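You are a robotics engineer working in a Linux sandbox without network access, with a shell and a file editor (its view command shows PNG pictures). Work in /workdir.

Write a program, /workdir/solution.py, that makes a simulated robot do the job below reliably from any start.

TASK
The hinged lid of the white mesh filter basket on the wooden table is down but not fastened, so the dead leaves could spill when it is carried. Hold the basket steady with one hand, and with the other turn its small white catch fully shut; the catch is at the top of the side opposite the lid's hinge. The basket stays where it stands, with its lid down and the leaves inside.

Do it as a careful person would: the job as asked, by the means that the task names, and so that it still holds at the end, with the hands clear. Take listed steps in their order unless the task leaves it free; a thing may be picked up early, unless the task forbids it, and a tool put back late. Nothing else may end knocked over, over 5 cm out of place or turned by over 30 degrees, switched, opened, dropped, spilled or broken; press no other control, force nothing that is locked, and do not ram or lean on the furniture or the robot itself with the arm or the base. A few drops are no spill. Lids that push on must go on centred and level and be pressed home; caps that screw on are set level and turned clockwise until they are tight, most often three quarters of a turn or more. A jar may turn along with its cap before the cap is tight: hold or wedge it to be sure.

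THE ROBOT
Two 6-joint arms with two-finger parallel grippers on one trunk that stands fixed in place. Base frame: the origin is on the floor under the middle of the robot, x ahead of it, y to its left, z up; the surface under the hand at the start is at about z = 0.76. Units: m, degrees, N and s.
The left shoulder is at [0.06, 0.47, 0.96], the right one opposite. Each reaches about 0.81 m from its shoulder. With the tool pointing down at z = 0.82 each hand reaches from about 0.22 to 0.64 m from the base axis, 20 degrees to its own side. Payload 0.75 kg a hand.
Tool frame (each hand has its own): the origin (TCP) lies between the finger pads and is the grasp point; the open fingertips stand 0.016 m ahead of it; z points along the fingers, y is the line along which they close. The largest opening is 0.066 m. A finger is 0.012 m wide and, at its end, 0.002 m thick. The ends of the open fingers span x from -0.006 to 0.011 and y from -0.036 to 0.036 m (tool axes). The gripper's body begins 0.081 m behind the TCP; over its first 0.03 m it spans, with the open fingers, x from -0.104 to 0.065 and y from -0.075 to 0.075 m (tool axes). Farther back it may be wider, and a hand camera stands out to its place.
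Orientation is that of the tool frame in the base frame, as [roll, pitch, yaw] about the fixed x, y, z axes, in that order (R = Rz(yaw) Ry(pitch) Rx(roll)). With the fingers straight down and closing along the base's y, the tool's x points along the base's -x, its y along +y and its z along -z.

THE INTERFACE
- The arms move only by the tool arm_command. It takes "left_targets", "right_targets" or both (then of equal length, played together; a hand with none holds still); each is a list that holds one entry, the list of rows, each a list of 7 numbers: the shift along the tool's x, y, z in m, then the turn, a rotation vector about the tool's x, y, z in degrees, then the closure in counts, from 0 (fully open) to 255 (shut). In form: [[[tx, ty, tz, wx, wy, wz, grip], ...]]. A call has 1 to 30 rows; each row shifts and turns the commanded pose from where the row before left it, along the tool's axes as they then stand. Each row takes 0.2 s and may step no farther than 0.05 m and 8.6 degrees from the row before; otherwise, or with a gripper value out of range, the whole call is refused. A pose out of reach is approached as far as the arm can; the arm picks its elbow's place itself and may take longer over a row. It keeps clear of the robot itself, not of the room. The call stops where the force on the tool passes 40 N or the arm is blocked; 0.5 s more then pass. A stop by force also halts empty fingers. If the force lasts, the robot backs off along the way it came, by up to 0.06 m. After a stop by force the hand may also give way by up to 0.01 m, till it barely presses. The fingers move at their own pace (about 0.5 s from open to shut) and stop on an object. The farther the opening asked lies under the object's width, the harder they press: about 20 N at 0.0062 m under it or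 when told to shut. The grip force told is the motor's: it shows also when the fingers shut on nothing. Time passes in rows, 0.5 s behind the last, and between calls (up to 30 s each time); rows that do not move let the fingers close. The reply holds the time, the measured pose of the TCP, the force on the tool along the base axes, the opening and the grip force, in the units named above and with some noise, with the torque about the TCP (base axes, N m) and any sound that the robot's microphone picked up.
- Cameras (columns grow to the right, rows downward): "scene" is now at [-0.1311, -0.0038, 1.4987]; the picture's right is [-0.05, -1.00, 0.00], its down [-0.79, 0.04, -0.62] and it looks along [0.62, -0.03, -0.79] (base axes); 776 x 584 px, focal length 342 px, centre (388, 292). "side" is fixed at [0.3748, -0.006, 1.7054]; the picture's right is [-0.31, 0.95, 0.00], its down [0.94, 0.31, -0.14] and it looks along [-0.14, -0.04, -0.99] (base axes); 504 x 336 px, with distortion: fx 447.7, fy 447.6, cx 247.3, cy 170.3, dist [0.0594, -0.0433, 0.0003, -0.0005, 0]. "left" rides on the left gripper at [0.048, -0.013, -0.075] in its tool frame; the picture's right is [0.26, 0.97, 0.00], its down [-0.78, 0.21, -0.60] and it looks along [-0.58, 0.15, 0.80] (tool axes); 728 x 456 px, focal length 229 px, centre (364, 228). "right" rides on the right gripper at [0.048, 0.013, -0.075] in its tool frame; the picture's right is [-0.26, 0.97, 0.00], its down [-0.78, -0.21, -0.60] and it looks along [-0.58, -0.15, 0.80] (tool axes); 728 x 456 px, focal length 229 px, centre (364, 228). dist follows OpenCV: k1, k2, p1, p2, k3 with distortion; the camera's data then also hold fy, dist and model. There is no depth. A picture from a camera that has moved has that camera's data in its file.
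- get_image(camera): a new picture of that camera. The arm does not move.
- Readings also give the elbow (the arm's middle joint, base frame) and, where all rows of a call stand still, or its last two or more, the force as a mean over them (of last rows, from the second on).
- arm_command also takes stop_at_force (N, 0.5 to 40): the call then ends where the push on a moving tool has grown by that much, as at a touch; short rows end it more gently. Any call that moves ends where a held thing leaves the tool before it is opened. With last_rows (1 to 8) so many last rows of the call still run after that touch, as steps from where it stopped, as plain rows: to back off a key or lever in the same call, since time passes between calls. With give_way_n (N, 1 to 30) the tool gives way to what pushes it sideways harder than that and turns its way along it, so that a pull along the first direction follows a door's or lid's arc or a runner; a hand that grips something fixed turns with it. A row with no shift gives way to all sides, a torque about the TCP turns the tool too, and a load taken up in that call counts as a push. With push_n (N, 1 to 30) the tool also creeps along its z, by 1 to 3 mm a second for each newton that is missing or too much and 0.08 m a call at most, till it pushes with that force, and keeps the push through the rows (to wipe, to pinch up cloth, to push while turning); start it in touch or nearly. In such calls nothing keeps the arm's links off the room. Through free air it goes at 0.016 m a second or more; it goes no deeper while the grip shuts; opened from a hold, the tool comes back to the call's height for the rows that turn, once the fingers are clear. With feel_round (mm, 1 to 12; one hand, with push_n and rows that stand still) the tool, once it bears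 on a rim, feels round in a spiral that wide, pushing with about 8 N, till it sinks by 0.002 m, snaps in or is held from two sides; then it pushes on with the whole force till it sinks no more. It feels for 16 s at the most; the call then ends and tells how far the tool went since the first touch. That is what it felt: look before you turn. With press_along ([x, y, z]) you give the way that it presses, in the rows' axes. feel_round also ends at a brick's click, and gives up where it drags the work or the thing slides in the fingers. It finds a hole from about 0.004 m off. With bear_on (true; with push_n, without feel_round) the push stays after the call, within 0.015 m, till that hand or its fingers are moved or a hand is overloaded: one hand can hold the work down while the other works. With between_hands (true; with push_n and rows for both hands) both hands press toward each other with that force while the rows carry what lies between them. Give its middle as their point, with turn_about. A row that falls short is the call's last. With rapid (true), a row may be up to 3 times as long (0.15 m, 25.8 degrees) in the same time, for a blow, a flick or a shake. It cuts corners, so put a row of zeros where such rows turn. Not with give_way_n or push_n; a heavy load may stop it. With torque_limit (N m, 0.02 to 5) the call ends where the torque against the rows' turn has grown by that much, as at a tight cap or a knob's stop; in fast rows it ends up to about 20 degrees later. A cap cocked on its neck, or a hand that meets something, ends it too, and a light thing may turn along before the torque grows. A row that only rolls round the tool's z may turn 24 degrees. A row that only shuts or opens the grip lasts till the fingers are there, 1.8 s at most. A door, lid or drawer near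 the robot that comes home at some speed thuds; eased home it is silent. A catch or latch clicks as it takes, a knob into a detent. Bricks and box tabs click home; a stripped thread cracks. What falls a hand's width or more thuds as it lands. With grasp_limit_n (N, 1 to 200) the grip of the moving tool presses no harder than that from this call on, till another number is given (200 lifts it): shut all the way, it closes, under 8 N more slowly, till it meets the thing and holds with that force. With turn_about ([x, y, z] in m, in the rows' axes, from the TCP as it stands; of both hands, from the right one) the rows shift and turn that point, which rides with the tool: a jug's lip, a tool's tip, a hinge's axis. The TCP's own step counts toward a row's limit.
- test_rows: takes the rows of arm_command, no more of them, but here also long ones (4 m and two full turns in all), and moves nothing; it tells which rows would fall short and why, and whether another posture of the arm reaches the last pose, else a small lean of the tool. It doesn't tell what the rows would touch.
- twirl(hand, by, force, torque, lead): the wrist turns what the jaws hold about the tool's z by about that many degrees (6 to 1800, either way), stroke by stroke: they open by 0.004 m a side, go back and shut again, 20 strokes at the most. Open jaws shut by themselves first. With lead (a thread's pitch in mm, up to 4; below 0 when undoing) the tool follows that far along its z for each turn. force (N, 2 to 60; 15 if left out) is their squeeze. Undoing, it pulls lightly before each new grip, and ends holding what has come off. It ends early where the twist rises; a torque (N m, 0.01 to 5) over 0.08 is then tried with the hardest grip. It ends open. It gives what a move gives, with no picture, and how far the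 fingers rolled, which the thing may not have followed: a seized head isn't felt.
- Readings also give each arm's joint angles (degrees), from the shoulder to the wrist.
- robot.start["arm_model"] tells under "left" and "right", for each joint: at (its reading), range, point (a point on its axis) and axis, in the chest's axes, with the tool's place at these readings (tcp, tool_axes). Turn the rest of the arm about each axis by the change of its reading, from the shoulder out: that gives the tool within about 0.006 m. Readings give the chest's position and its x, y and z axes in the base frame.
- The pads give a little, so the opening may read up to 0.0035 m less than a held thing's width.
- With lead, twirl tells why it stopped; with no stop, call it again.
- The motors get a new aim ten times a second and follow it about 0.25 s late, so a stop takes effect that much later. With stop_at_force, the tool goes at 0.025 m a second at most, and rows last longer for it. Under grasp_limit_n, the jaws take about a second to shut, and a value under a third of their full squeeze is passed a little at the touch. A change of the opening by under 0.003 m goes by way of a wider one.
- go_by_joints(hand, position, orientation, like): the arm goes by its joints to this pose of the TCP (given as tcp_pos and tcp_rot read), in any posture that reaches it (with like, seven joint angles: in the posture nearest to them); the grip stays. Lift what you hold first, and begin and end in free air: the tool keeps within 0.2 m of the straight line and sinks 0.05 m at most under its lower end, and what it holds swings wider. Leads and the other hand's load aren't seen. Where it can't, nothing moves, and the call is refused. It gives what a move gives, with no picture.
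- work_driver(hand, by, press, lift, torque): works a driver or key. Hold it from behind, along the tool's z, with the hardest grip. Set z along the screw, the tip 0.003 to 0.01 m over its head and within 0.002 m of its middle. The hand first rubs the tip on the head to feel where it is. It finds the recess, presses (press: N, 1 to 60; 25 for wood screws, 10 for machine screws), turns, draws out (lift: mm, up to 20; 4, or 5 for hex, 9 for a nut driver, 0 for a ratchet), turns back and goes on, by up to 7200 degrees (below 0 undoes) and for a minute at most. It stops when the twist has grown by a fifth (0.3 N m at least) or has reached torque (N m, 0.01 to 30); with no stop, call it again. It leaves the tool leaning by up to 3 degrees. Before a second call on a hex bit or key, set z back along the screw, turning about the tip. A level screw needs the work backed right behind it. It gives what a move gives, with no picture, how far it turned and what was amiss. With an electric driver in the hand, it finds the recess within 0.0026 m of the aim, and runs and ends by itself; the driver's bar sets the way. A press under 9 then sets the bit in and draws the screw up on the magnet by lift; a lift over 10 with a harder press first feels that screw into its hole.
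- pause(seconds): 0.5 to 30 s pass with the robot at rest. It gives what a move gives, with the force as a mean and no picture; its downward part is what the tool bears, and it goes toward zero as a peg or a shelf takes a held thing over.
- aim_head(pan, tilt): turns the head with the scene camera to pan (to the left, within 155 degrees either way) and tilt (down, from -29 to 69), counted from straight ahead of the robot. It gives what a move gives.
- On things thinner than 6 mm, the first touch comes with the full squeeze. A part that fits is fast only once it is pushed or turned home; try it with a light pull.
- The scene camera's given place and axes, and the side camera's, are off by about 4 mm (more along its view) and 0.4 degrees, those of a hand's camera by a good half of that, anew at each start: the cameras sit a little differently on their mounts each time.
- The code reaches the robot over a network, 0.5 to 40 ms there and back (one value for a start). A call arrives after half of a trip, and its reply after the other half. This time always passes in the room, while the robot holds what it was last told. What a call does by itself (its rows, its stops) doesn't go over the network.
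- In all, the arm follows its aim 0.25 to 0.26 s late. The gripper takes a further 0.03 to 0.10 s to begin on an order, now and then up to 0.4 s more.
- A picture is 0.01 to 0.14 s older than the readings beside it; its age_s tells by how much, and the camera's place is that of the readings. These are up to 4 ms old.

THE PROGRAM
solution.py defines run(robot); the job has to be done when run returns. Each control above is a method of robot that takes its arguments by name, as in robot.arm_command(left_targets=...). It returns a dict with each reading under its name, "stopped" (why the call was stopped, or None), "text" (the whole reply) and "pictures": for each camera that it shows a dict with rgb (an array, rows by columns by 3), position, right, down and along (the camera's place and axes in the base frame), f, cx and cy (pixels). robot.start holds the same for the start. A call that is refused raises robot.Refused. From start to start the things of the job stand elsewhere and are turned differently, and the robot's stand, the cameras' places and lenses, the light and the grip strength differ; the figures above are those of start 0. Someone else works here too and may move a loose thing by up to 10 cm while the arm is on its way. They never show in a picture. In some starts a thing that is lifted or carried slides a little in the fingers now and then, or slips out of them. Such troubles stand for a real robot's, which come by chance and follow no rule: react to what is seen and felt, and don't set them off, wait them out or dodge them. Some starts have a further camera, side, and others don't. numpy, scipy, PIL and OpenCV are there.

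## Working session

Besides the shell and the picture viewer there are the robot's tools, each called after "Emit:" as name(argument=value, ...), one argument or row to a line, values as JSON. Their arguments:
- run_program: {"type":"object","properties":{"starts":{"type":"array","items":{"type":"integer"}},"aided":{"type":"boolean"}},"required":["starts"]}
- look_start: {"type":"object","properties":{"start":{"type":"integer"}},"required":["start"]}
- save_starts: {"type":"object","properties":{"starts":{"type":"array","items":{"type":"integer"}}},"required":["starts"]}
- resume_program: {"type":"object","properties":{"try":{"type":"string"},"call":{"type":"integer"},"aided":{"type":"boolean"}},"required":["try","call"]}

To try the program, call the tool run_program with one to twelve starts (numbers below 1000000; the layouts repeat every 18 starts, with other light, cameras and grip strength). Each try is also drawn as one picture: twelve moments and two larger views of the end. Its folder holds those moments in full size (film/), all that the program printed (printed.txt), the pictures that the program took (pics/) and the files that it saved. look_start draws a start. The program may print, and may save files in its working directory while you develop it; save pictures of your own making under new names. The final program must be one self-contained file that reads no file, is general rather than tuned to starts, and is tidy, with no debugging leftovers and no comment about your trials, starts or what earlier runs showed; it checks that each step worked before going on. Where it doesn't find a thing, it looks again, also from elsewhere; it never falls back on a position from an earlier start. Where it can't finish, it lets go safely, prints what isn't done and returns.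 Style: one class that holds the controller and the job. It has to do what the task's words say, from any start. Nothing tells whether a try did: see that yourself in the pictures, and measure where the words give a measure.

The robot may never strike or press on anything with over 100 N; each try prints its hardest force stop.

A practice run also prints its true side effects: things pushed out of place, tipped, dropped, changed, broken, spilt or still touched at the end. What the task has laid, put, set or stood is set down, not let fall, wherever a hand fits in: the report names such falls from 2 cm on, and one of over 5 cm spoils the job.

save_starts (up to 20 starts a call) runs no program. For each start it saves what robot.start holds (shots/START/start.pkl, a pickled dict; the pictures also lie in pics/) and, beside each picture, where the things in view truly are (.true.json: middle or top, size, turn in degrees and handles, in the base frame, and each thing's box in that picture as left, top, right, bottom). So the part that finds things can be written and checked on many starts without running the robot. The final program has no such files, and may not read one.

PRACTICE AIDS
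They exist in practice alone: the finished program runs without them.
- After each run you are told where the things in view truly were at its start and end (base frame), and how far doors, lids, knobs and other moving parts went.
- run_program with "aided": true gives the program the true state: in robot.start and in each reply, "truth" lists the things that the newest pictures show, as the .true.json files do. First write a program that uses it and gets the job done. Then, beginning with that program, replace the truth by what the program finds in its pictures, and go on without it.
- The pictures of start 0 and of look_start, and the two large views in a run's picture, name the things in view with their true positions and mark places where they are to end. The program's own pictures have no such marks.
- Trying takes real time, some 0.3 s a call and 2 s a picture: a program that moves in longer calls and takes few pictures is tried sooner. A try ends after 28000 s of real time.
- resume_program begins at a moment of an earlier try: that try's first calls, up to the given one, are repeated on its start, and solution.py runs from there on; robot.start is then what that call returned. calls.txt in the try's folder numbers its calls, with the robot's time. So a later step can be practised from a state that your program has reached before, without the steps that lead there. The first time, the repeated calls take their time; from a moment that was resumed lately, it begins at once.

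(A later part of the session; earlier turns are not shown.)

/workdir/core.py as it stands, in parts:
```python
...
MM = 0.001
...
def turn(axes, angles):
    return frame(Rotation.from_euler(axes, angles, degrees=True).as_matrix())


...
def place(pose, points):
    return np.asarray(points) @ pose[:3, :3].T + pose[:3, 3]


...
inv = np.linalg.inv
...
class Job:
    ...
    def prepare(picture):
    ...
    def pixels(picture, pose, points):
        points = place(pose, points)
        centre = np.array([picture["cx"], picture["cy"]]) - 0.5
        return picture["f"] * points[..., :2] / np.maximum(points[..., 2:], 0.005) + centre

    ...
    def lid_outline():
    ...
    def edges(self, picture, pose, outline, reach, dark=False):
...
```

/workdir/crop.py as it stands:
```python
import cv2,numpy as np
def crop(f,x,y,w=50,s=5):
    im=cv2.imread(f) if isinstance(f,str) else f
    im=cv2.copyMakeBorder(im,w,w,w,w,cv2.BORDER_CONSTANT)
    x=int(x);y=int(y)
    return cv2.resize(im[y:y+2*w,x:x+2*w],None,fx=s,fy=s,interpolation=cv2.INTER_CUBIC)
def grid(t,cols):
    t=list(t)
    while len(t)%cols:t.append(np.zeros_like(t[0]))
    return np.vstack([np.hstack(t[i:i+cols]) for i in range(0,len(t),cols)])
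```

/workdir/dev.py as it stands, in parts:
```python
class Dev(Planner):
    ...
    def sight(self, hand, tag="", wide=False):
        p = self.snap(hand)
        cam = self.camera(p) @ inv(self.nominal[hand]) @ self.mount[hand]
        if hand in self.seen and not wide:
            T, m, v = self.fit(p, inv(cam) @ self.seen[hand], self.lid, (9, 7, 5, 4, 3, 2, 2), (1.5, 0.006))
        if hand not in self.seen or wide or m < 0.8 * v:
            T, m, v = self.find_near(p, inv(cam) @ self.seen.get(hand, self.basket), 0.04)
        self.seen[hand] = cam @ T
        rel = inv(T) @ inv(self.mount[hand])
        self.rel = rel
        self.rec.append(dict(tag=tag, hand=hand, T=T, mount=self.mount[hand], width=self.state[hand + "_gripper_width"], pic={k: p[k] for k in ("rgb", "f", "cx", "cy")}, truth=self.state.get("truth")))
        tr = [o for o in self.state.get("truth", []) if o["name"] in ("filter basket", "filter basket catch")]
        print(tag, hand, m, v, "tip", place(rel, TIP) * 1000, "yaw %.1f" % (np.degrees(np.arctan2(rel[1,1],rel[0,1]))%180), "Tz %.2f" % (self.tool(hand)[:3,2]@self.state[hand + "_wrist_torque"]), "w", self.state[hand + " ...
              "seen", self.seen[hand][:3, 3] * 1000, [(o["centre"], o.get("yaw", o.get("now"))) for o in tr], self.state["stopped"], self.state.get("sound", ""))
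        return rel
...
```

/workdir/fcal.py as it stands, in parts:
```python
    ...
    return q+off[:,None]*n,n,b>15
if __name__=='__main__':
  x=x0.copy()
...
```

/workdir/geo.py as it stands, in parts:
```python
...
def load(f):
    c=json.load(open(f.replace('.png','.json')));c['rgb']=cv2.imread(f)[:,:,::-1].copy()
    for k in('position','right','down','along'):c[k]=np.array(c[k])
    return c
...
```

```bash
cd /workdir && for s in 8 13 15; do echo == $s; grep -v '^\[\]' runs/007_start$s/printed.txt | sed -e 's/seen \[[^]]*\]//' -e 's/servo//' -e 's/, 0.839\]//' -e 's/(\[0\.[0-9]*, -*0\.[0-9]*, 0.92[0-9]\], /c /' | cut -c1-200 | head -24; done
```

```text
== 8
scene 493 493 [530.7 -19.6 916.5]
(33, 0, -1, array([43.7, 51.2, 48.2,  0. , 47.6, 12.6])) (0, 0, 1, array([-32.9,  29.8,  89.1, -23.3,  29.8, -52.8]))
hover 0 ok=True n=6 err=[-0.5 -0.4  0.3] left 265 271 tip [-177.7   55.7   62.3] yaw 4.1 Tz -0.01 w 0.0664 0.1  [([0.485, 0.045, -58.0), c 0.0)] None 
hover 0 ok=True n=6 err=[-0.8  0.2  0.5] right 245 264 tip [ -2.1 -18.2  64.2] yaw 4.1 Tz -0.03 w 0.0659 0.1  [([0.485, 0.045, -58.0), c 0.0)] None 
above 0 ok=True n=3 err=[-0.3  0.3 -0.1] left 219 234 tip [-161.    58.4   17.9] yaw 0.3 Tz 0.10 w 0.0441 0.1  [([0.485, 0.045, -58.0), c 0.0)] None 
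at 0 ok=True n=5 err=[-0.2  0.3 -0.2] left 181 196 tip [-161.1   58.6  -12.6] yaw 0.3 Tz -0.05 w 0.0441 0.0  [([0.485, 0.045, -58.0), c 0.0)] None 
at 1 ok=True n=3 err=[-0.1 -0.1  0.4] left 179 213 tip [-161.6   57.8  -11.8] yaw 0.2 Tz -0.11 w 0.0441 0.0  [([0.485, 0.045, -58.0), c 0.0)] None 
closed left 174 202 tip [-159.7   58.8  -10.5] yaw 0.4 Tz 0.04 w 0.0148 10.1  [([0.485, 0.046, -58.0), c 0.0)] None 
look 0 ok=True n=2 err=[-0.4 -0.1 -0.1] right 191 220 tip [ -1.6 -16.9  24.1] yaw 1.1 Tz -0.02 w 0.0303 0.0  [([0.485, 0.046, -58.0), c 0.0)] None 
above 0 ok=True n=6 err=[-0.3  0.4  0. ] right 153 191 tip [-0.3 -9.7 14.8] yaw 0.8 Tz 0.01 w 0.0122 0.1  [([0.485, 0.046, -58.0), c 0.0)] None 
at 0 ok=False n=6 err=[0.2 0.1 1.3] right 128 195 tip [-2.5 -6.4  5.1] yaw 0.1 Tz -0.00 w 0.0122 0.3  [([0.488, 0.048, -57.0), c 0.4)] None 
shut right 135 183 tip [-0.5 -7.5  5.2] yaw 0.3 Tz -0.06 w 0.0024 32.3  [([0.488, 0.048, -57.0), c -0.0)] None 
roll40 right 69 106 tip [4.3 0.  3.1] yaw 38.6 Tz 0.18 w 0.0035 33.4  [([0.488, 0.048, -57.0), c 39.0)] None 
look right 170 190 tip [  9.4 -19.1  26.9] yaw 43.3 Tz -0.04 w 0.0302 0.2  [([0.484, 0.047, -59.0), c 20.5)] None 
above 0 ok=False n=6 err=[-0.   2.3  2.3] right 90 107 tip [-0.1 -4.1 15.4] yaw 41.2 Tz -0.02 w 0.0123 0.0  [([0.484, 0.047, -59.0), c 20.5)] None 
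at 0 ok=False n=6 err=[-0.1  0.8  1.5] right 87 101 tip [-1.2  8.9  4. ] yaw 41.5 Tz -0.00 w 0.012 0.2  [([0.485, 0.047, -58.0), c 20.6)] None 
shut right 71 100 tip [2.8 2.1 5.9] yaw 40.4 Tz -0.10 w 0.0027 33.2  [([0.485, 0.047, -58.0), c 45.3)] None 
roll70 right 71 144 tip [ 14.1 -41.2  22.1] yaw 47.3 Tz 0.02 w 0.0001 25.9  [([0.486, 0.047, -58.0), c 59.4)] stopped in row 5 (right hand): the held thing left the tool; the commanded pose is now the
look right 179 194 tip [-4.5 22.8 15.6] yaw 74.9 Tz 0.03 w 0.03 0.1  [([0.485, 0.047, -58.0), c 61.7)] None 
above 0 ok=True n=2 err=[ 0.4 -0.   0.4] right 136 156 tip [ 4.   9.2 13.4] yaw 75.4 Tz -0.03 w 0.0118 0.1  [([0.477, 0.044, -63.0), c 66.0)] None 
at 0 ok=False n=6 err=[2.7 1.1 5.6] right 119 134 tip [ 5.8  9.6 11.1] yaw 73.1 Tz -0.10 w 0.0113 0.2  [([0.473, 0.045, -65.0), c 66.2)] None 
shut right 64 90 tip [4.3 6.7 7.9] yaw 73.4 Tz -0.10 w 0.0002 25.5  [([0.473, 0.045, -65.0), c 66.2)] None 
roll82 right 70 104 tip [3.7 7.  6.5] yaw 84.8 Tz 0.00 w 0.0002 26.1  [([0.473, 0.045, -65.0), c 66.6)] None 
look right 222 236 tip [ 8.3 -8.9 28.3] yaw 84.2 Tz 0.00 w 0.03 0.1  [([0.469, 0.044, -67.0), c 69.1)] None 
== 13
scene 490 493 [470.3 -65.5 916.5]
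(39, 0, 1, array([-52.5,  53. ,  47.5,  -0. ,  40.5, -54.3])) (0, 0, -1, array([ 19.1,  22.5, 100.2,  42.8,  52.3,  -5. ]))
hover 0 ok=True n=1 err=[ 0.1 -0.3 -0.1] right 412 432 tip [-179.9   60.    67.2] yaw 1.2 Tz -0.06 w 0.0662 0.2  [([0.471, -0.142, 84.0), c 0.0)] None 
hover 0 ok=False n=6 err=[ 0.8 -0.8  0.6] left 307 312 tip [ 3.4 17.4 70.4] yaw 1.9 Tz 0.05 w 0.0662 0.1  [([0.471, -0.142, 84.0), c 0.0)] None 
above 0 ok=True n=6 err=[-0.3 -0.  -0.1] right 265 333 tip [-162.2   57.6   16.8] yaw 179.5 Tz -0.06 w 0.0443 0.1  [([0.471, -0.142, 84.0), c 0.0)] None 
at 0 ok=True n=6 err=[0.8 0.1 0.7] right 206 266 tip [-161.3   56.9  -11.5] yaw 179.8 Tz -0.08 w 0.0443 0.1  [([0.471, -0.142, 84.0), c 0.0)] None 
at 1 ok=True n=5 err=[ 0.1 -0.4  0.3] right 180 289 tip [-161.3   57.8  -11.9] yaw 179.9 Tz 0.07 w 0.0443 0.1  [([0.471, -0.142, 84.0), c 0.0)] None 
closed right 154 388 tip [-159.7   57.2  -10.7] yaw 179.6 Tz 0.03 w 0.0152 10.2  [([0.471, -0.143, 84.0), c -0.0)] None 
look 0 ok=True n=6 err=[0.4 0.3 0.2] left 271 284 tip [13.6 11.4 24.8] yaw 0.5 Tz 0.04 w 0.0296 0.0  [([0.471, -0.143, 85.0), c -0.0)] None 
above 0 ok=True n=5 err=[ 0.  -0.2  0.3] left 208 255 tip [ 4.9  8.  14.3] yaw 1.1 Tz -0.01 w 0.0121 0.0  [([0.471, -0.143, 85.0), c 0.0)] None 
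at 0 ok=True n=6 err=[-0.3  0.5  0.3] left 194 244 tip [0.  4.3 5.4] yaw 1.7 Tz -0.09 w 0.0123 0.0  [([0.471, -0.143, 84.0), c 5.0)] None 
shut left 216 223 tip [ 0.4  6.7 11.1] yaw 2.6 Tz 0.02 w 0.0 25.7  [([0.473, -0.145, 83.0), c 22.4)] None 
roll40 left 213 219 tip [ 0.   6.7 11.7] yaw 42.2 Tz 0.01 w 0.0 25.9  [([0.473, -0.145, 83.0), c 22.4)] None 
look left 187 230 tip [ 9.7 12.6 26.8] yaw 41.3 Tz 0.02 w 0.03 0.1  [([0.473, -0.145, 83.0), c 22.4)] None 
above 0 ok=True n=6 err=[ 0.   0.3 -0.9] left 183 196 tip [ 3.7  6.8 14.9] yaw 41.0 Tz -0.00 w 0.0119 0.1  [([0.473, -0.145, 83.0), c 22.4)] None 
at 0 ok=True n=5 err=[ 0.  -0.1  0.4] left 179 190 tip [-2.3  2.5  6.9] yaw 40.9 Tz 0.03 w 0.0119 0.2  [([0.474, -0.145, 83.0), c 36.1)] None 
shut left 180 188 tip [-2.   3.   6.7] yaw 41.3 Tz -0.00 w 0.0072 33.2  [([0.474, -0.145, 83.0), c 40.0)] None 
roll70 left 209 228 tip [-2.2  3.7 10.5] yaw 49.2 Tz 0.03 w 0.0001 26.1  [([0.475, -0.145, 82.0), c 42.3)] stopped in row 3 (left hand): the held thing left the tool; the commanded pose is now the mea
look left 235 242 tip [10.3 12.1 24.5] yaw 70.7 Tz -0.01 w 0.0298 0.1  [([0.475, -0.146, 82.0), c 41.9)] None 
above 0 ok=True n=3 err=[-0.2  0.1 -0.2] left 237 243 tip [ 3.5  6.1 16.7] yaw 71.0 Tz 0.08 w 0.0121 0.0  [([0.475, -0.146, 82.0), c 41.9)] None 
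at 0 ok=True n=2 err=[-0.   0.4  0.2] left 220 230 tip [-2.1  1.3  8.2] yaw 71.0 Tz -0.02 w 0.012 0.2  [([0.475, -0.146, 82.0), c 41.9)] None 
shut left 225 233 tip [-2.5  1.1  9.6] yaw 71.4 Tz 0.02 w 0.0031 32.8  [([0.475, -0.146, 82.0), c 67.4)] None 
roll82 left 219 233 tip [-2.7  0.6  9.9] yaw 83.3 Tz -0.07 w 0.0031 33.1  [([0.475, -0.146, 82.0), c 74.5)] None 
look left 253 260 tip [ 8.   7.  29.1] yaw 81.2 Tz -0.06 w 0.0301 0.0  [([0.474, -0.144, 83.0), c 82.1)] None 
== 15
scene 490 493 [559.5 -47.2 916.5]
(33, 0, 1, array([ 40.2,  51.9,  46.9,   0. ,  48.2, 159. ])) (0, 0, -1, array([-50.8,  32.8,  84.3,  24.5,  32.4,  50. ]))
hover 0 ok=True n=6 err=[-0.5  0.6 -0.8] left 476 485 tip [-170.6   54.9   62.2] yaw 2.3 Tz 0.02 w 0.0661 0.1  [([0.484, -0.004, -33.0), c 0.0)] None 
hover 0 ok=False n=6 err=[-2.1 -0.9 -3. ] right 379 409 tip [ -8.7 -11.   71.5] yaw 3.6 Tz 0.05 w 0.0657 0.1  [([0.484, -0.004, -33.0), c 0.0)] None 
above 0 ok=True n=6 err=[-0.3  0.4 -0.2] left 366 400 tip [-161.7   58.3   17.4] yaw 180.0 Tz -0.07 w 0.044 0.0  [([0.484, -0.004, -33.0), c 0.0)] None 
at 0 ok=True n=2 err=[ 0.2  0.2 -0.2] left 334 374 tip [-160.4   58.6  -12.3] yaw 0.1 Tz 0.03 w 0.044 0.1  [([0.484, -0.004, -33.0), c 0.0)] None 
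at 1 ok=True n=0 err=[ 0.  -0.1 -0.3] left 335 374 tip [-160.4   58.6  -12.3] yaw 0.1 Tz 0.03 w 0.044 0.1  [([0.484, -0.004, -33.0), c 0.0)] None 
closed left 252 298 tip [-159.2   59.1  -13. ] yaw 179.7 Tz 0.03 w 0.0156 9.8  [([0.483, -0.003, -33.0), c -0.0)] None 
look 0 ok=True n=6 err=[-0.6  0.1  0.5] right 228 301 tip [-6.  -9.9 29.8] yaw 1.0 Tz 0.01 w 0.03 0.1  [([0.483, -0.003, -33.0), c 0.0)] None 
above 0 ok=False n=6 err=[-1.1 -0.2 -0.5] right 187 234 tip [-3.6 -3.2 17.6] yaw 1.4 Tz -0.04 w 0.012 0.0  [([0.483, -0.003, -33.0), c 0.0)] None 
at 0 ok=False n=6 err=[-1.8  0.6 -2. ] right 157 227 tip [-1.5  3.3  6.1] yaw 1.3 Tz -0.05 w 0.012 0.1  [([0.483, -0.003, -33.0), c 0.0)] None 
shut right 148 218 tip [-0.8  2.9  6.2] yaw 1.2 Tz -0.04 w 0.0084 32.6  [([0.483, -0.003, -33.0), c 0.9)] None 
roll40 right 89 119 tip [-2.9  1.8  6.1] yaw 39.8 Tz 0.09 w 0.0081 33.5  [([0.483, -0.003, -33.0), c 40.8)] None 
look right 118 154 tip [-5.2 -1.6 30.7] yaw 43.6 Tz -0.05 w 0.0307 0.1  [([0.48, -0.005, -35.0), c 42.6)] None 
above 0 ok=False n=6 err=[-1.1  0.  -1.2] right 89 141 tip [-6.5 -4.  16.4] yaw 40.9 Tz 0.05 w 0.0112 0.1  [([0.48, -0.005, -35.0), c 42.6)] None 
at 0 ok=False n=6 err=[1.  1.4 3.3] right 91 125 tip [-3.3  2.8 10.7] yaw 40.9 Tz 0.02 w 0.0112 0.1  [([0.481, -0.004, -34.0), c 42.6)] None 
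shut right 87 133 tip [-4.7  0.4 12.3] yaw 39.7 Tz 0.02 w 0.0 22.7  [([0.483, -0.003, -33.0), c 43.9)] None 
roll70 right 100 120 tip [-5.2 -1.1  9.8] yaw 69.5 Tz 0.06 w 0.0 22.9  [([0.483, -0.003, -33.0), c 44.3)] None 
look right 122 151 tip [ -6.8 -11.1  27.4] yaw 70.9 Tz -0.02 w 0.0301 0.1  [([0.483, -0.003, -33.0), c 44.7)] None 
above 0 ok=True n=4 err=[-0.2  0.2  0.2] right 94 139 tip [-6.7 -4.  16.1] yaw 70.9 Tz 0.06 w 0.0119 0.1  [([0.483, -0.003, -33.0), c 44.7)] None 
at 0 ok=False n=6 err=[-0.7  1.5  1.5] right 86 109 tip [-5.3  1.6  7.2] yaw 70.4 Tz 0.03 w 0.0127 1.7  [([0.484, -0.003, -33.0), c 41.9)] None 
shut right 99 131 tip [-6.3  1.9 10.9] yaw 70.2 Tz 0.03 w 0.0003 23.3  [([0.484, -0.003, -32.0), c 59.0)] None 
roll82 right 99 123 tip [-6.1  1.3 10.4] yaw 81.2 Tz 0.09 w 0.0003 23.8  [([0.484, -0.003, -32.0), c 59.2)] None 
look right 134 167 tip [ -9.  -10.3  28.5] yaw 83.8 Tz 0.01 w 0.0298 0.0  [([0.483, -0.003, -33.0), c 69.0)] None 
```

```bash
cd /workdir && cat > show.py <<'E'
import sys,pickle
exec(open('core.py').read())
from crop import grid
J=Job.__new__(Job);J.lid=J.lid_outline()
def draw(r,T=None):
    p=J.prepare(r['pic']);T=r['T'] if T is None else T
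    found,normals,good,vis=J.edges(p,T,J.lid,2)
    at=J.pixels(p,T,J.lid[0]);m=good&(np.abs(((at-found)*normals).sum(1))<1)
    im=p['rgb'][:,:,::-1].copy()
    for a,k,v in zip(at,m,vis):
        if abs(a).max()<2000: cv2.circle(im,(int(a[0]*8),int(a[1]*8)),10,(0,255,0) if k else (0,0,255) if v else (255,0,0),-1,cv2.LINE_AA,3)
    cv2.putText(im,r['tag'][:14]+' %d/%d'%(m.sum(),vis.sum()),(5,440),0,0.7,(0,255,255),2)
    return im
if __name__=='__main__':
    ims=[]
    for a in sys.argv[1:]:
        run,idx=a.split(':');R=pickle.load(open(f'runs/{run}/rec.pkl','rb'))
        ims+=[draw(R[int(i)]) for i in idx.split(',')]
    cv2.imwrite('v/a.png',grid(ims,2))
E
python3 show.py 007_start8:6,8,10,13 007_start13:5,8 007_start15:8,13
```

```text
(no output)
```

View /workdir/v/a.png

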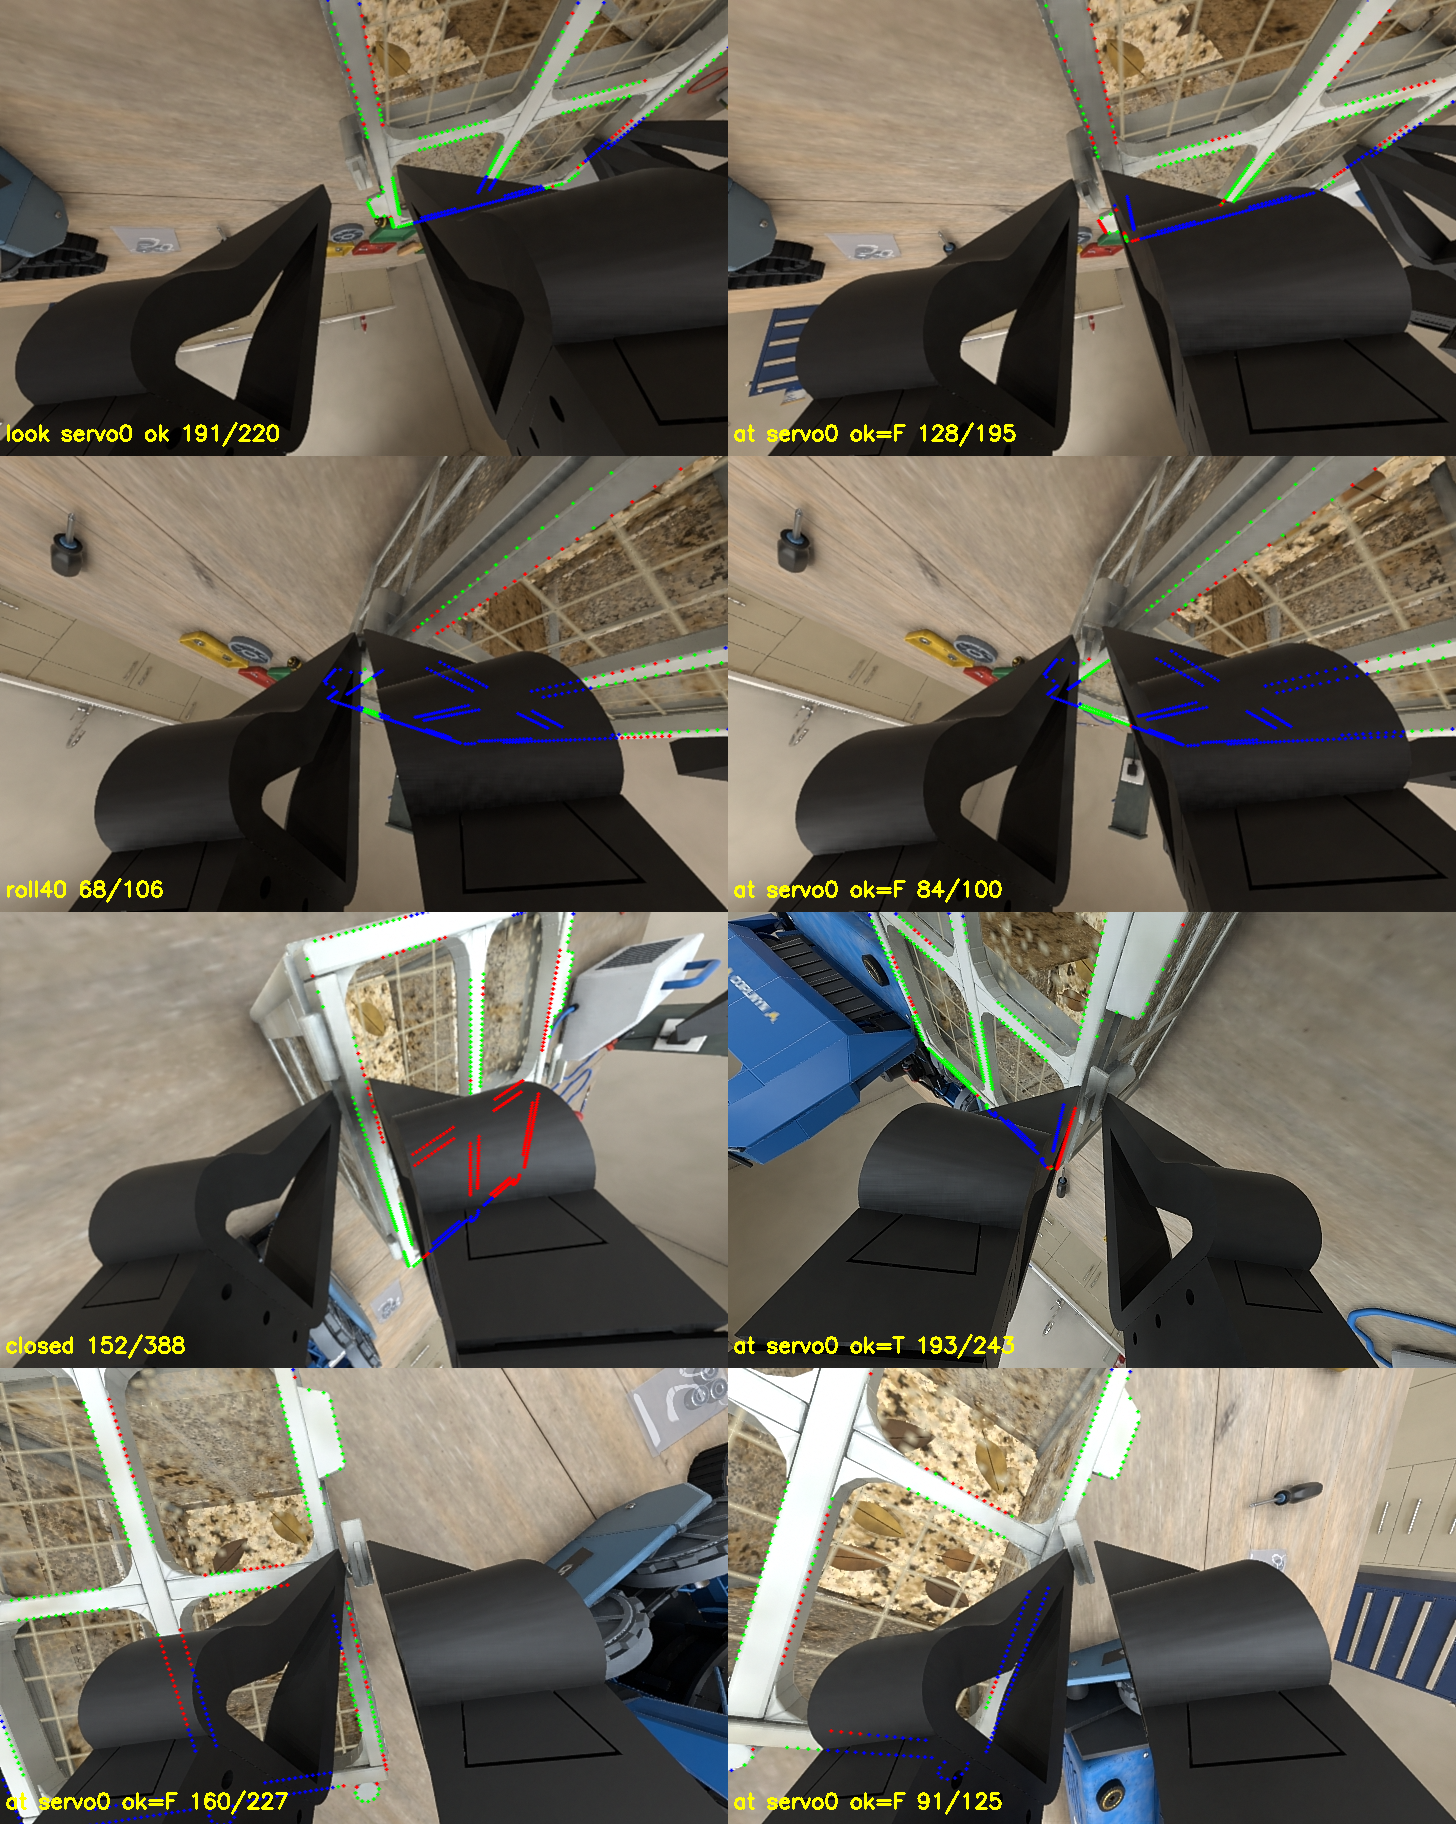

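```bash
cd /workdir && cat > cc.py <<'E'
import sys,pickle,glob
exec(open('core.py').read())
from crop import grid
J=Job.__new__(Job);J.lid=J.lid_outline()
def angle(r):
    return [o['now'] for o in r['truth'] if o['name']=='filter basket catch'][0]
def rect(r,z=0.0046,n=240,s=0.05):
    u,v=np.meshgrid(np.linspace(-s/2,s/2,n),np.linspace(s/2,-s/2,n))
    at=J.pixels(r['pic'],r['T'],np.stack([u,v,0*u+z],-1)).astype(np.float32)
    im=cv2.remap(r['pic']['rgb'][:,:,::-1].copy(),at,None,cv2.INTER_CUBIC)
    cv2.putText(im,'%.0f'%angle(r),(5,20),0,0.6,(0,255,255),2);cv2.circle(im,(n//2,n//2),2,(0,0,255),-1)
    return im
if __name__=='__main__':
    ims=[]
    for f in sorted(glob.glob(sys.argv[1]+'/rec.pkl')):
        R=pickle.load(open(f,'rb'));t=R[1]['hand']
        L=[rect(r) for r in R if r['hand']==t and r['tag'].startswith(('look','hover'))]
        ims+=(L+[0*L[0]]*7)[:7]
    cv2.imwrite('v/a.png',grid(ims,7))
E
python3 cc.py 'runs/007_*'
```

```text
(no output)
```

View /workdir/v/a.png

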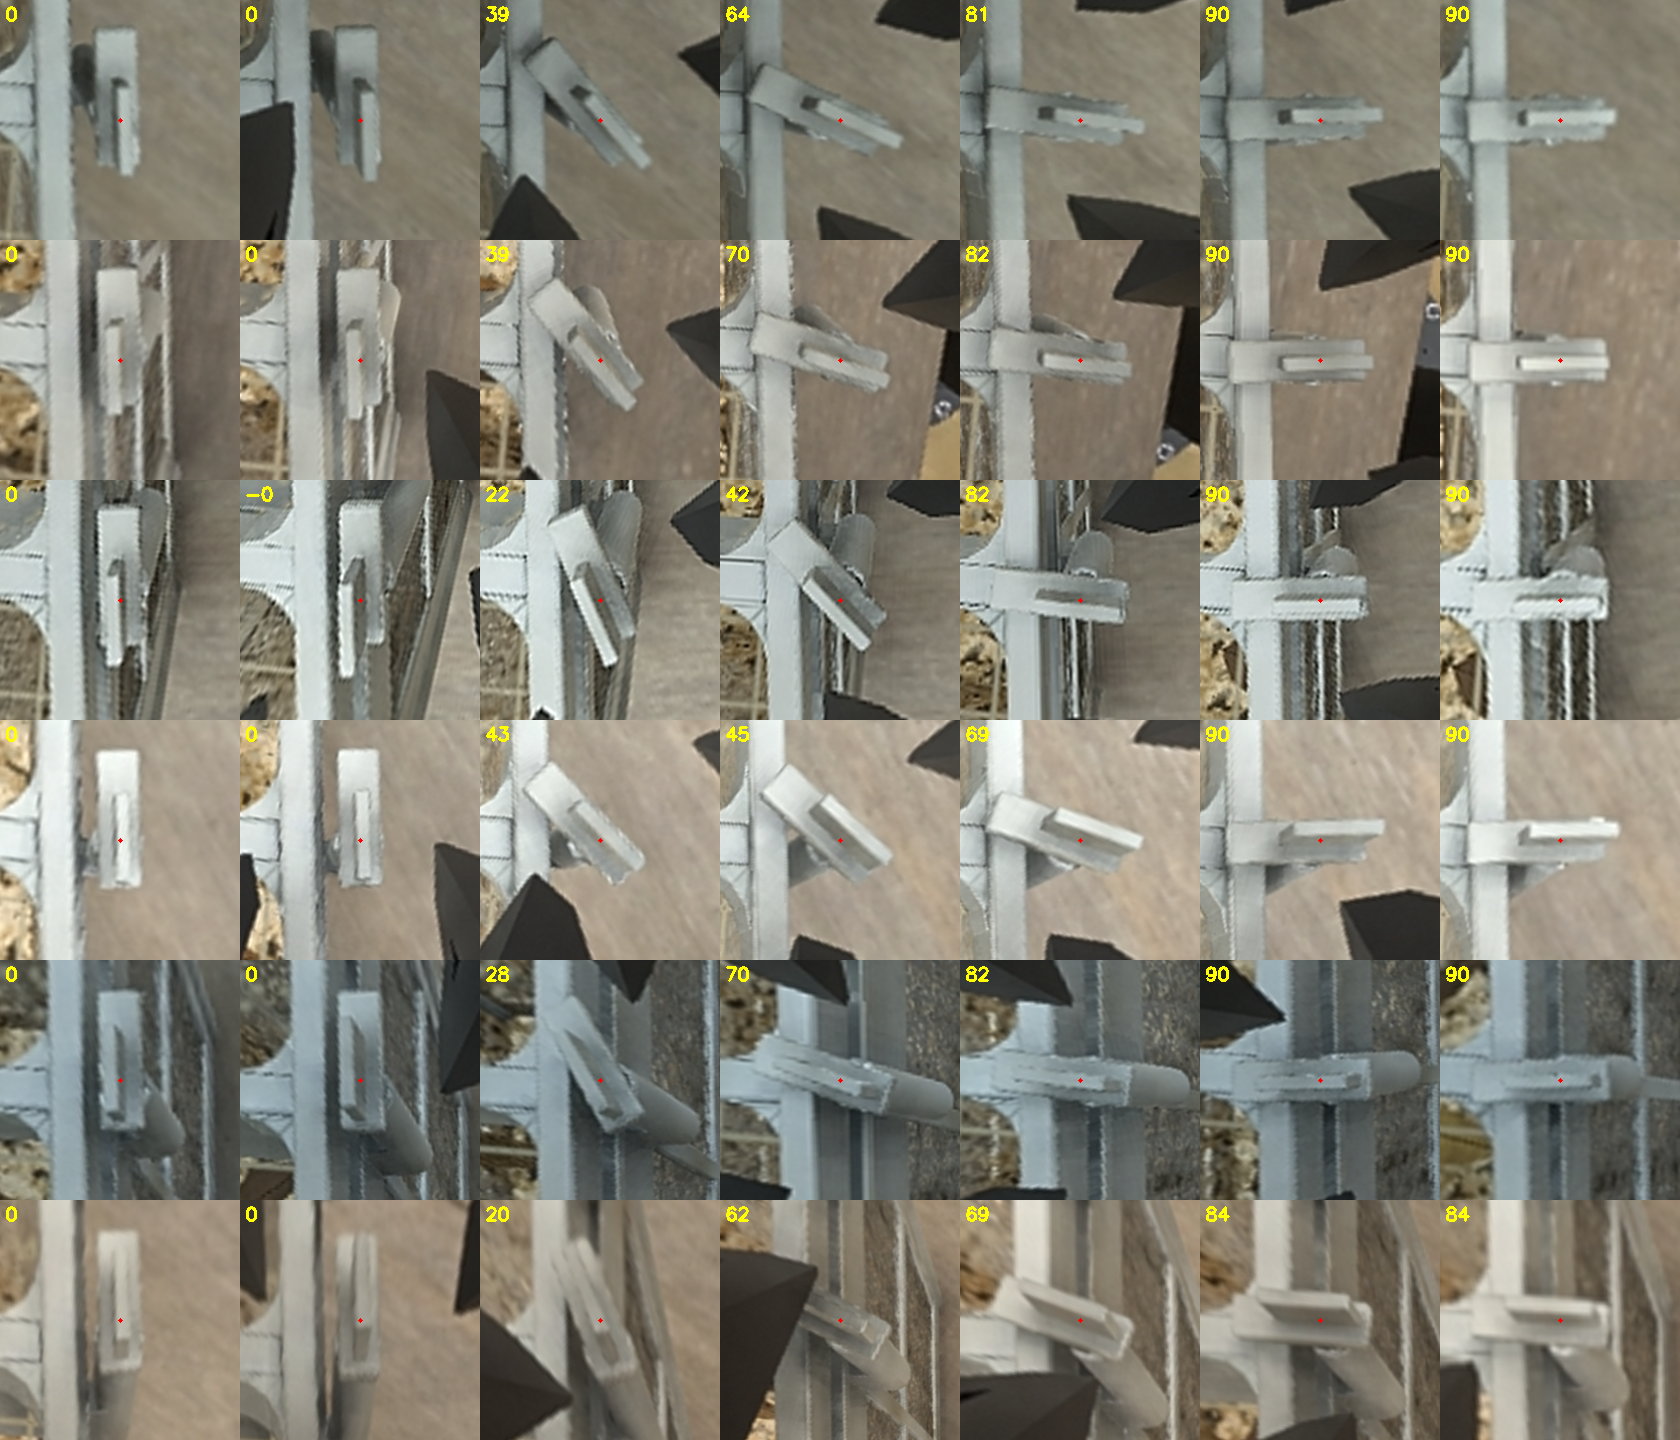

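```bash
cd /workdir && cat > ca.py <<'E'
from cc import *
FACES=[((-4.2,4.2),(-9.0,19.0),4.6),((-1.35,1.35),(-9.0,9.0),10.3)]
def outline(FACES):
    P=[];N=[]
    for (l,r),(b,f),z in FACES:
        for y in np.arange(b+1,f-.5,1): P+=[(l,y,z),(r,y,z)];N+=[(-1,0,0),(1,0,0)]
        for x in np.arange(l+.8,r-.5,1): P+=[(x,b,z),(x,f,z)];N+=[(0,-1,0),(0,1,0)]
    return np.array(P)*MM,np.array(N)*MM
def est(r,d=0.6,sat=0.05,span=1.5,FACES=FACES,blur=0.5,ch='min'):
    P,N=outline(FACES)
    rgb=r['pic']['rgb'].astype(np.float32)
    im=np.log(cv2.GaussianBlur(rgb.min(2) if ch=='min' else rgb.mean(2),(0,0),blur)+10)
    g=np.arange(-span,span+.01,0.375);off=np.stack([*np.meshgrid(g,g),np.zeros((len(g),)*2)],-1).reshape(-1,1,3)*MM
    S=[];A=np.arange(-4,97)
    for a in A:
        R=turn('z',a+1.1)
        v=[map_coordinates(im,J.pixels(r['pic'],r['T'],place(R,P+s*d*N)+off).T[::-1],order=1) for s in(-1,1)]
        S.append(np.tanh((v[0]-v[1])/sat).mean(0).max())
    S=np.array(S);k=S.argmax()
    return A[k],S[k],S[np.abs(A-A[k])>15].max()
if __name__=='__main__':
    D=[]
    for f in sorted(glob.glob(sys.argv[1]+'/rec.pkl')):
        R=pickle.load(open(f,'rb'));t=R[1]['hand']
        D+=[r for r in R if r['hand']==t and r['tag'].startswith(('look','hover'))]
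    np.set_printoptions(precision=2,suppress=True,linewidth=250)
    print(np.array([angle(r) for r in D]).round().astype(int))
    for kw in({},dict(sat=0.1),dict(sat=0.2),dict(d=0.9,sat=.1),dict(ch='mean',sat=.1)):
        E=np.array([est(r,**kw) for r in D]);print(kw);print((E[:,0]-[angle(r) for r in D]).round().astype(int));print((100*E[:,1]).astype(int));print((100*(E[:,1]-E[:,2])).astype(int))
E
time python3 ca.py 'runs/007_*'
```

```text
[ 0  0 39 64 81 90 90  0  0 39 70 82 90 90  0  0 22 42 82 90 90  0  0 43 45 69 90 90  0  0 28 70 82 90 90  0  0 20 62 69 84 84]
{}
[  1   1   2  -1  -2   0   1  -1   0  -1  -1  -1   0   0   1   1   1   0   0   0  -1   4   4  -2  -1   2   2   2   0   2  -2   2   2   2   1   2  -1  -2 -61   1   0   3]
[94 93 89 87 81 78 93 87 85 90 93 91 86 86 91 94 93 90 94 93 85 96 94 90 91 87 87 94 90 93 82 79 72 77 85 91 69 57 32 82 74 80]
[54 61 53 50 42 48 47 60 56 51 61 50 48 40 59 69 72 55 71 62 56 62 65 60 61 57 65 55 67 68 50 43 36 47 54 55 36  8  1 49 39 33]
{'sat': 0.1}
[  1   1   0   0  -1  -1   0  -1   0  -1   1  -1   1   0   0   1   1   0   0   0  -1   0   1  -1   0   1   2   2   0   1  -2   2   2   0   1   1   1  -2 -61   1   0   2]
[88 88 80 80 69 70 85 83 81 85 87 83 77 82 87 92 91 87 88 83 77 91 89 82 82 82 81 89 87 91 75 69 64 68 75 80 56 52 29 77 64 73]
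[52 59 51 48 35 40 44 57 51 48 60 47 44 39 55 71 74 55 66 54 49 53 59 57 61 57 59 53 65 70 46 35 31 43 45 49 35  7  0 46 33 35]
{'sat': 0.2}
[ 1  1  1  0  0  0  0  0  0  0  1 -1  1  0  0  0  0 -1  1  1 -1  0  1 -1  1  1  2  1 -1  0 -2  1  0  0  0  0  0  0  0  1  1  1]
[75 76 64 63 54 56 66 74 72 71 72 66 60 67 80 86 86 79 77 70 65 76 76 65 66 69 67 75 79 82 64 53 51 55 59 61 39 40 24 65 55 61]
[45 51 44 38 32 30 35 54 44 40 50 38 36 34 52 69 68 54 58 42 41 49 54 45 53 50 48 50 57 65 39 25 25 35 34 38 25  3  2 39 29 33]
{'d': 0.9, 'sat': 0.1}
[  1   1   1  -1   0   0   1  -1  -1  -1   1  -2   1  -1  -1   2   1   0   0   0  -1   3   1  -1   0   2   3   2   0   2  -2   1   2   1   1   0   0 -16 -61   1   1   2]
[94 91 84 84 73 76 90 86 81 88 90 85 80 89 90 94 90 88 89 89 82 95 92 86 87 83 78 91 90 92 74 72 69 72 80 86 68 58 33 77 71 73]
[53 59 52 46 40 43 44 56 43 46 57 42 40 41 53 75 69 64 59 61 51 59 52 55 62 54 49 50 66 67 41 32 23 38 43 41 37  9  6 40 30 31]
{'ch': 'mean', 'sat': 0.1}
[ 1  1  1  0  0 -1  0 -1  0 -1  1  0  1  0  0  2  1  0  0  0 -1  0  0  1  0  1  2  2  0  1 -2  2  2  0  1  1  1 -2  0  1  0  2]
[87 84 73 72 60 62 82 82 80 83 85 77 70 80 88 91 91 86 86 82 77 88 86 76 76 75 75 86 88 91 75 68 62 67 73 73 44 50 27 76 63 73]
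[52 57 49 45 35 36 45 55 51 47 61 43 44 41 55 71 74 56 66 53 49 54 56 56 59 54 59 55 66 70 46 34 27 40 42 46 26  7  0 46 35 36]
real	1m58.890s
user	1m56.024s
sys	0m0.308s
```

```bash
cd /workdir && cat > fm.py <<'E'
import sys,pickle
exec(open('core.py').read())
from crop import grid
from scipy.optimize import minimize
J=Job.__new__(Job)
R=pickle.load(open('runs/007_start15/rec.pkl','rb'))+pickle.load(open('runs/007_start8/rec.pkl','rb'))
print([(i,r['hand'][0],round(r['width']*1000)) for i,r in enumerate(R)])
def parts(q):
    cx,cz,rad,y0,y1=q[:5]
    blade=[(-1.1,0,14.8),(8.5,0,14.8),(8.5,2.6,14.8),(-19.1,5,-35),(cx,y0,cz),(q[5],q[6],cz)]
    bulge=[(cx+rad*np.cos(a),y,cz+rad*np.sin(a)) for a in np.radians([0,30,60,90,120]) for y in(y0,y1)]+[(-19.1,5,-35),(-25,5,-60),(-25,y1,-60),(cx,y1,-60),(cx,y0,-60)]
    return [np.array(blade),np.array(bulge)]
def mask(r,q):
    m=np.zeros((456,728),np.uint8)
    for s in(1,-1):
        for p in parts(q):
            at=J.pixels(r['pic'],inv(r['mount']),(p*MM+[0,r['width']/2,0])*[1,s,1])
            cv2.fillConvexPoly(m,cv2.convexHull((at*8).astype(np.int32)),255,cv2.LINE_AA,3)
    return m
q=np.array([8,-35,12,5,35,15,22.])
S=[R[i] for i in(1,6,8,9,len(R)-1,len(R)-3)]
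D=[(cv2.GaussianBlur(r['pic']['rgb'].max(2),(0,0),1)<85) for r in S]
def cost(q):return sum(np.abs(mask(r,q)[:290]/255-d[:290]).sum() for r,d in zip(S,D))
for k in range(3):q=minimize(cost,q,method='Nelder-Mead',options=dict(initial_simplex=np.r_[[q],q+2*np.eye(7)],maxiter=400)).x;print(q.round(1),cost(q))
ims=[]
for r in S:
    im=r['pic']['rgb'][:,:,::-1].copy();cv2.drawContours(im,cv2.findContours((mask(r,q)>127).astype(np.uint8),cv2.RETR_LIST,cv2.CHAIN_APPROX_NONE)[0],-1,(0,255,0),1);ims.append(im)
cv2.imwrite('v/b.png',grid(ims,2))
E
python3 fm.py
```

```text
[(0, 'l', 66), (1, 'r', 66), (2, 'l', 44), (3, 'l', 44), (4, 'l', 44), (5, 'l', 16), (6, 'r', 30), (7, 'r', 12), (8, 'r', 12), (9, 'r', 8), (10, 'r', 8), (11, 'r', 31), (12, 'r', 11), (13, 'r', 11), (14, 'r', 0), (15, 'r', 0), (16, 'r', 30), (17, 'r', 12), (18, 'r', 13), (19, 'r', 0), (20, 'r', 0), (21, 'r', 30), (22, 'r', 12), (23, 'r', 12), (24, 'r', 8), (25, 'r', 8), (26, 'r', 30), (27, 'l', 16), (28, 'r', 30), (29, 'l', 44), (30, 'l', 44), (31, 'l', 66), (32, 'r', 66), (33, 'l', 44), (34, 'l', 44), (35, 'l', 44), (36, 'l', 15), (37, 'r', 30), (38, 'r', 12), (39, 'r', 12), (40, 'r', 2), (41, 'r', 4), (42, 'r', 30), (43, 'r', 12), (44, 'r', 12), (45, 'r', 3), (46, 'r', 0), (47, 'r', 30), (48, 'r', 12), (49, 'r', 11), (50, 'r', 0), (51, 'r', 0), (52, 'r', 30), (53, 'r', 12), (54, 'r', 12), (55, 'r', 0), (56, 'r', 0), (57, 'r', 30), (58, 'l', 13), (59, 'r', 30), (60, 'l', 44), (61, 'l', 44)]
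[ 11.  -57.8  19.2  12.4  47.3  22.8  32.8] 90989.17647058822
[ 11.  -57.8  19.2  12.4  49.   22.8  32.8] 90984.83137254903
[ 11.  -57.8  19.2  12.4  49.   22.8  32.8] 90984.83137254903
```

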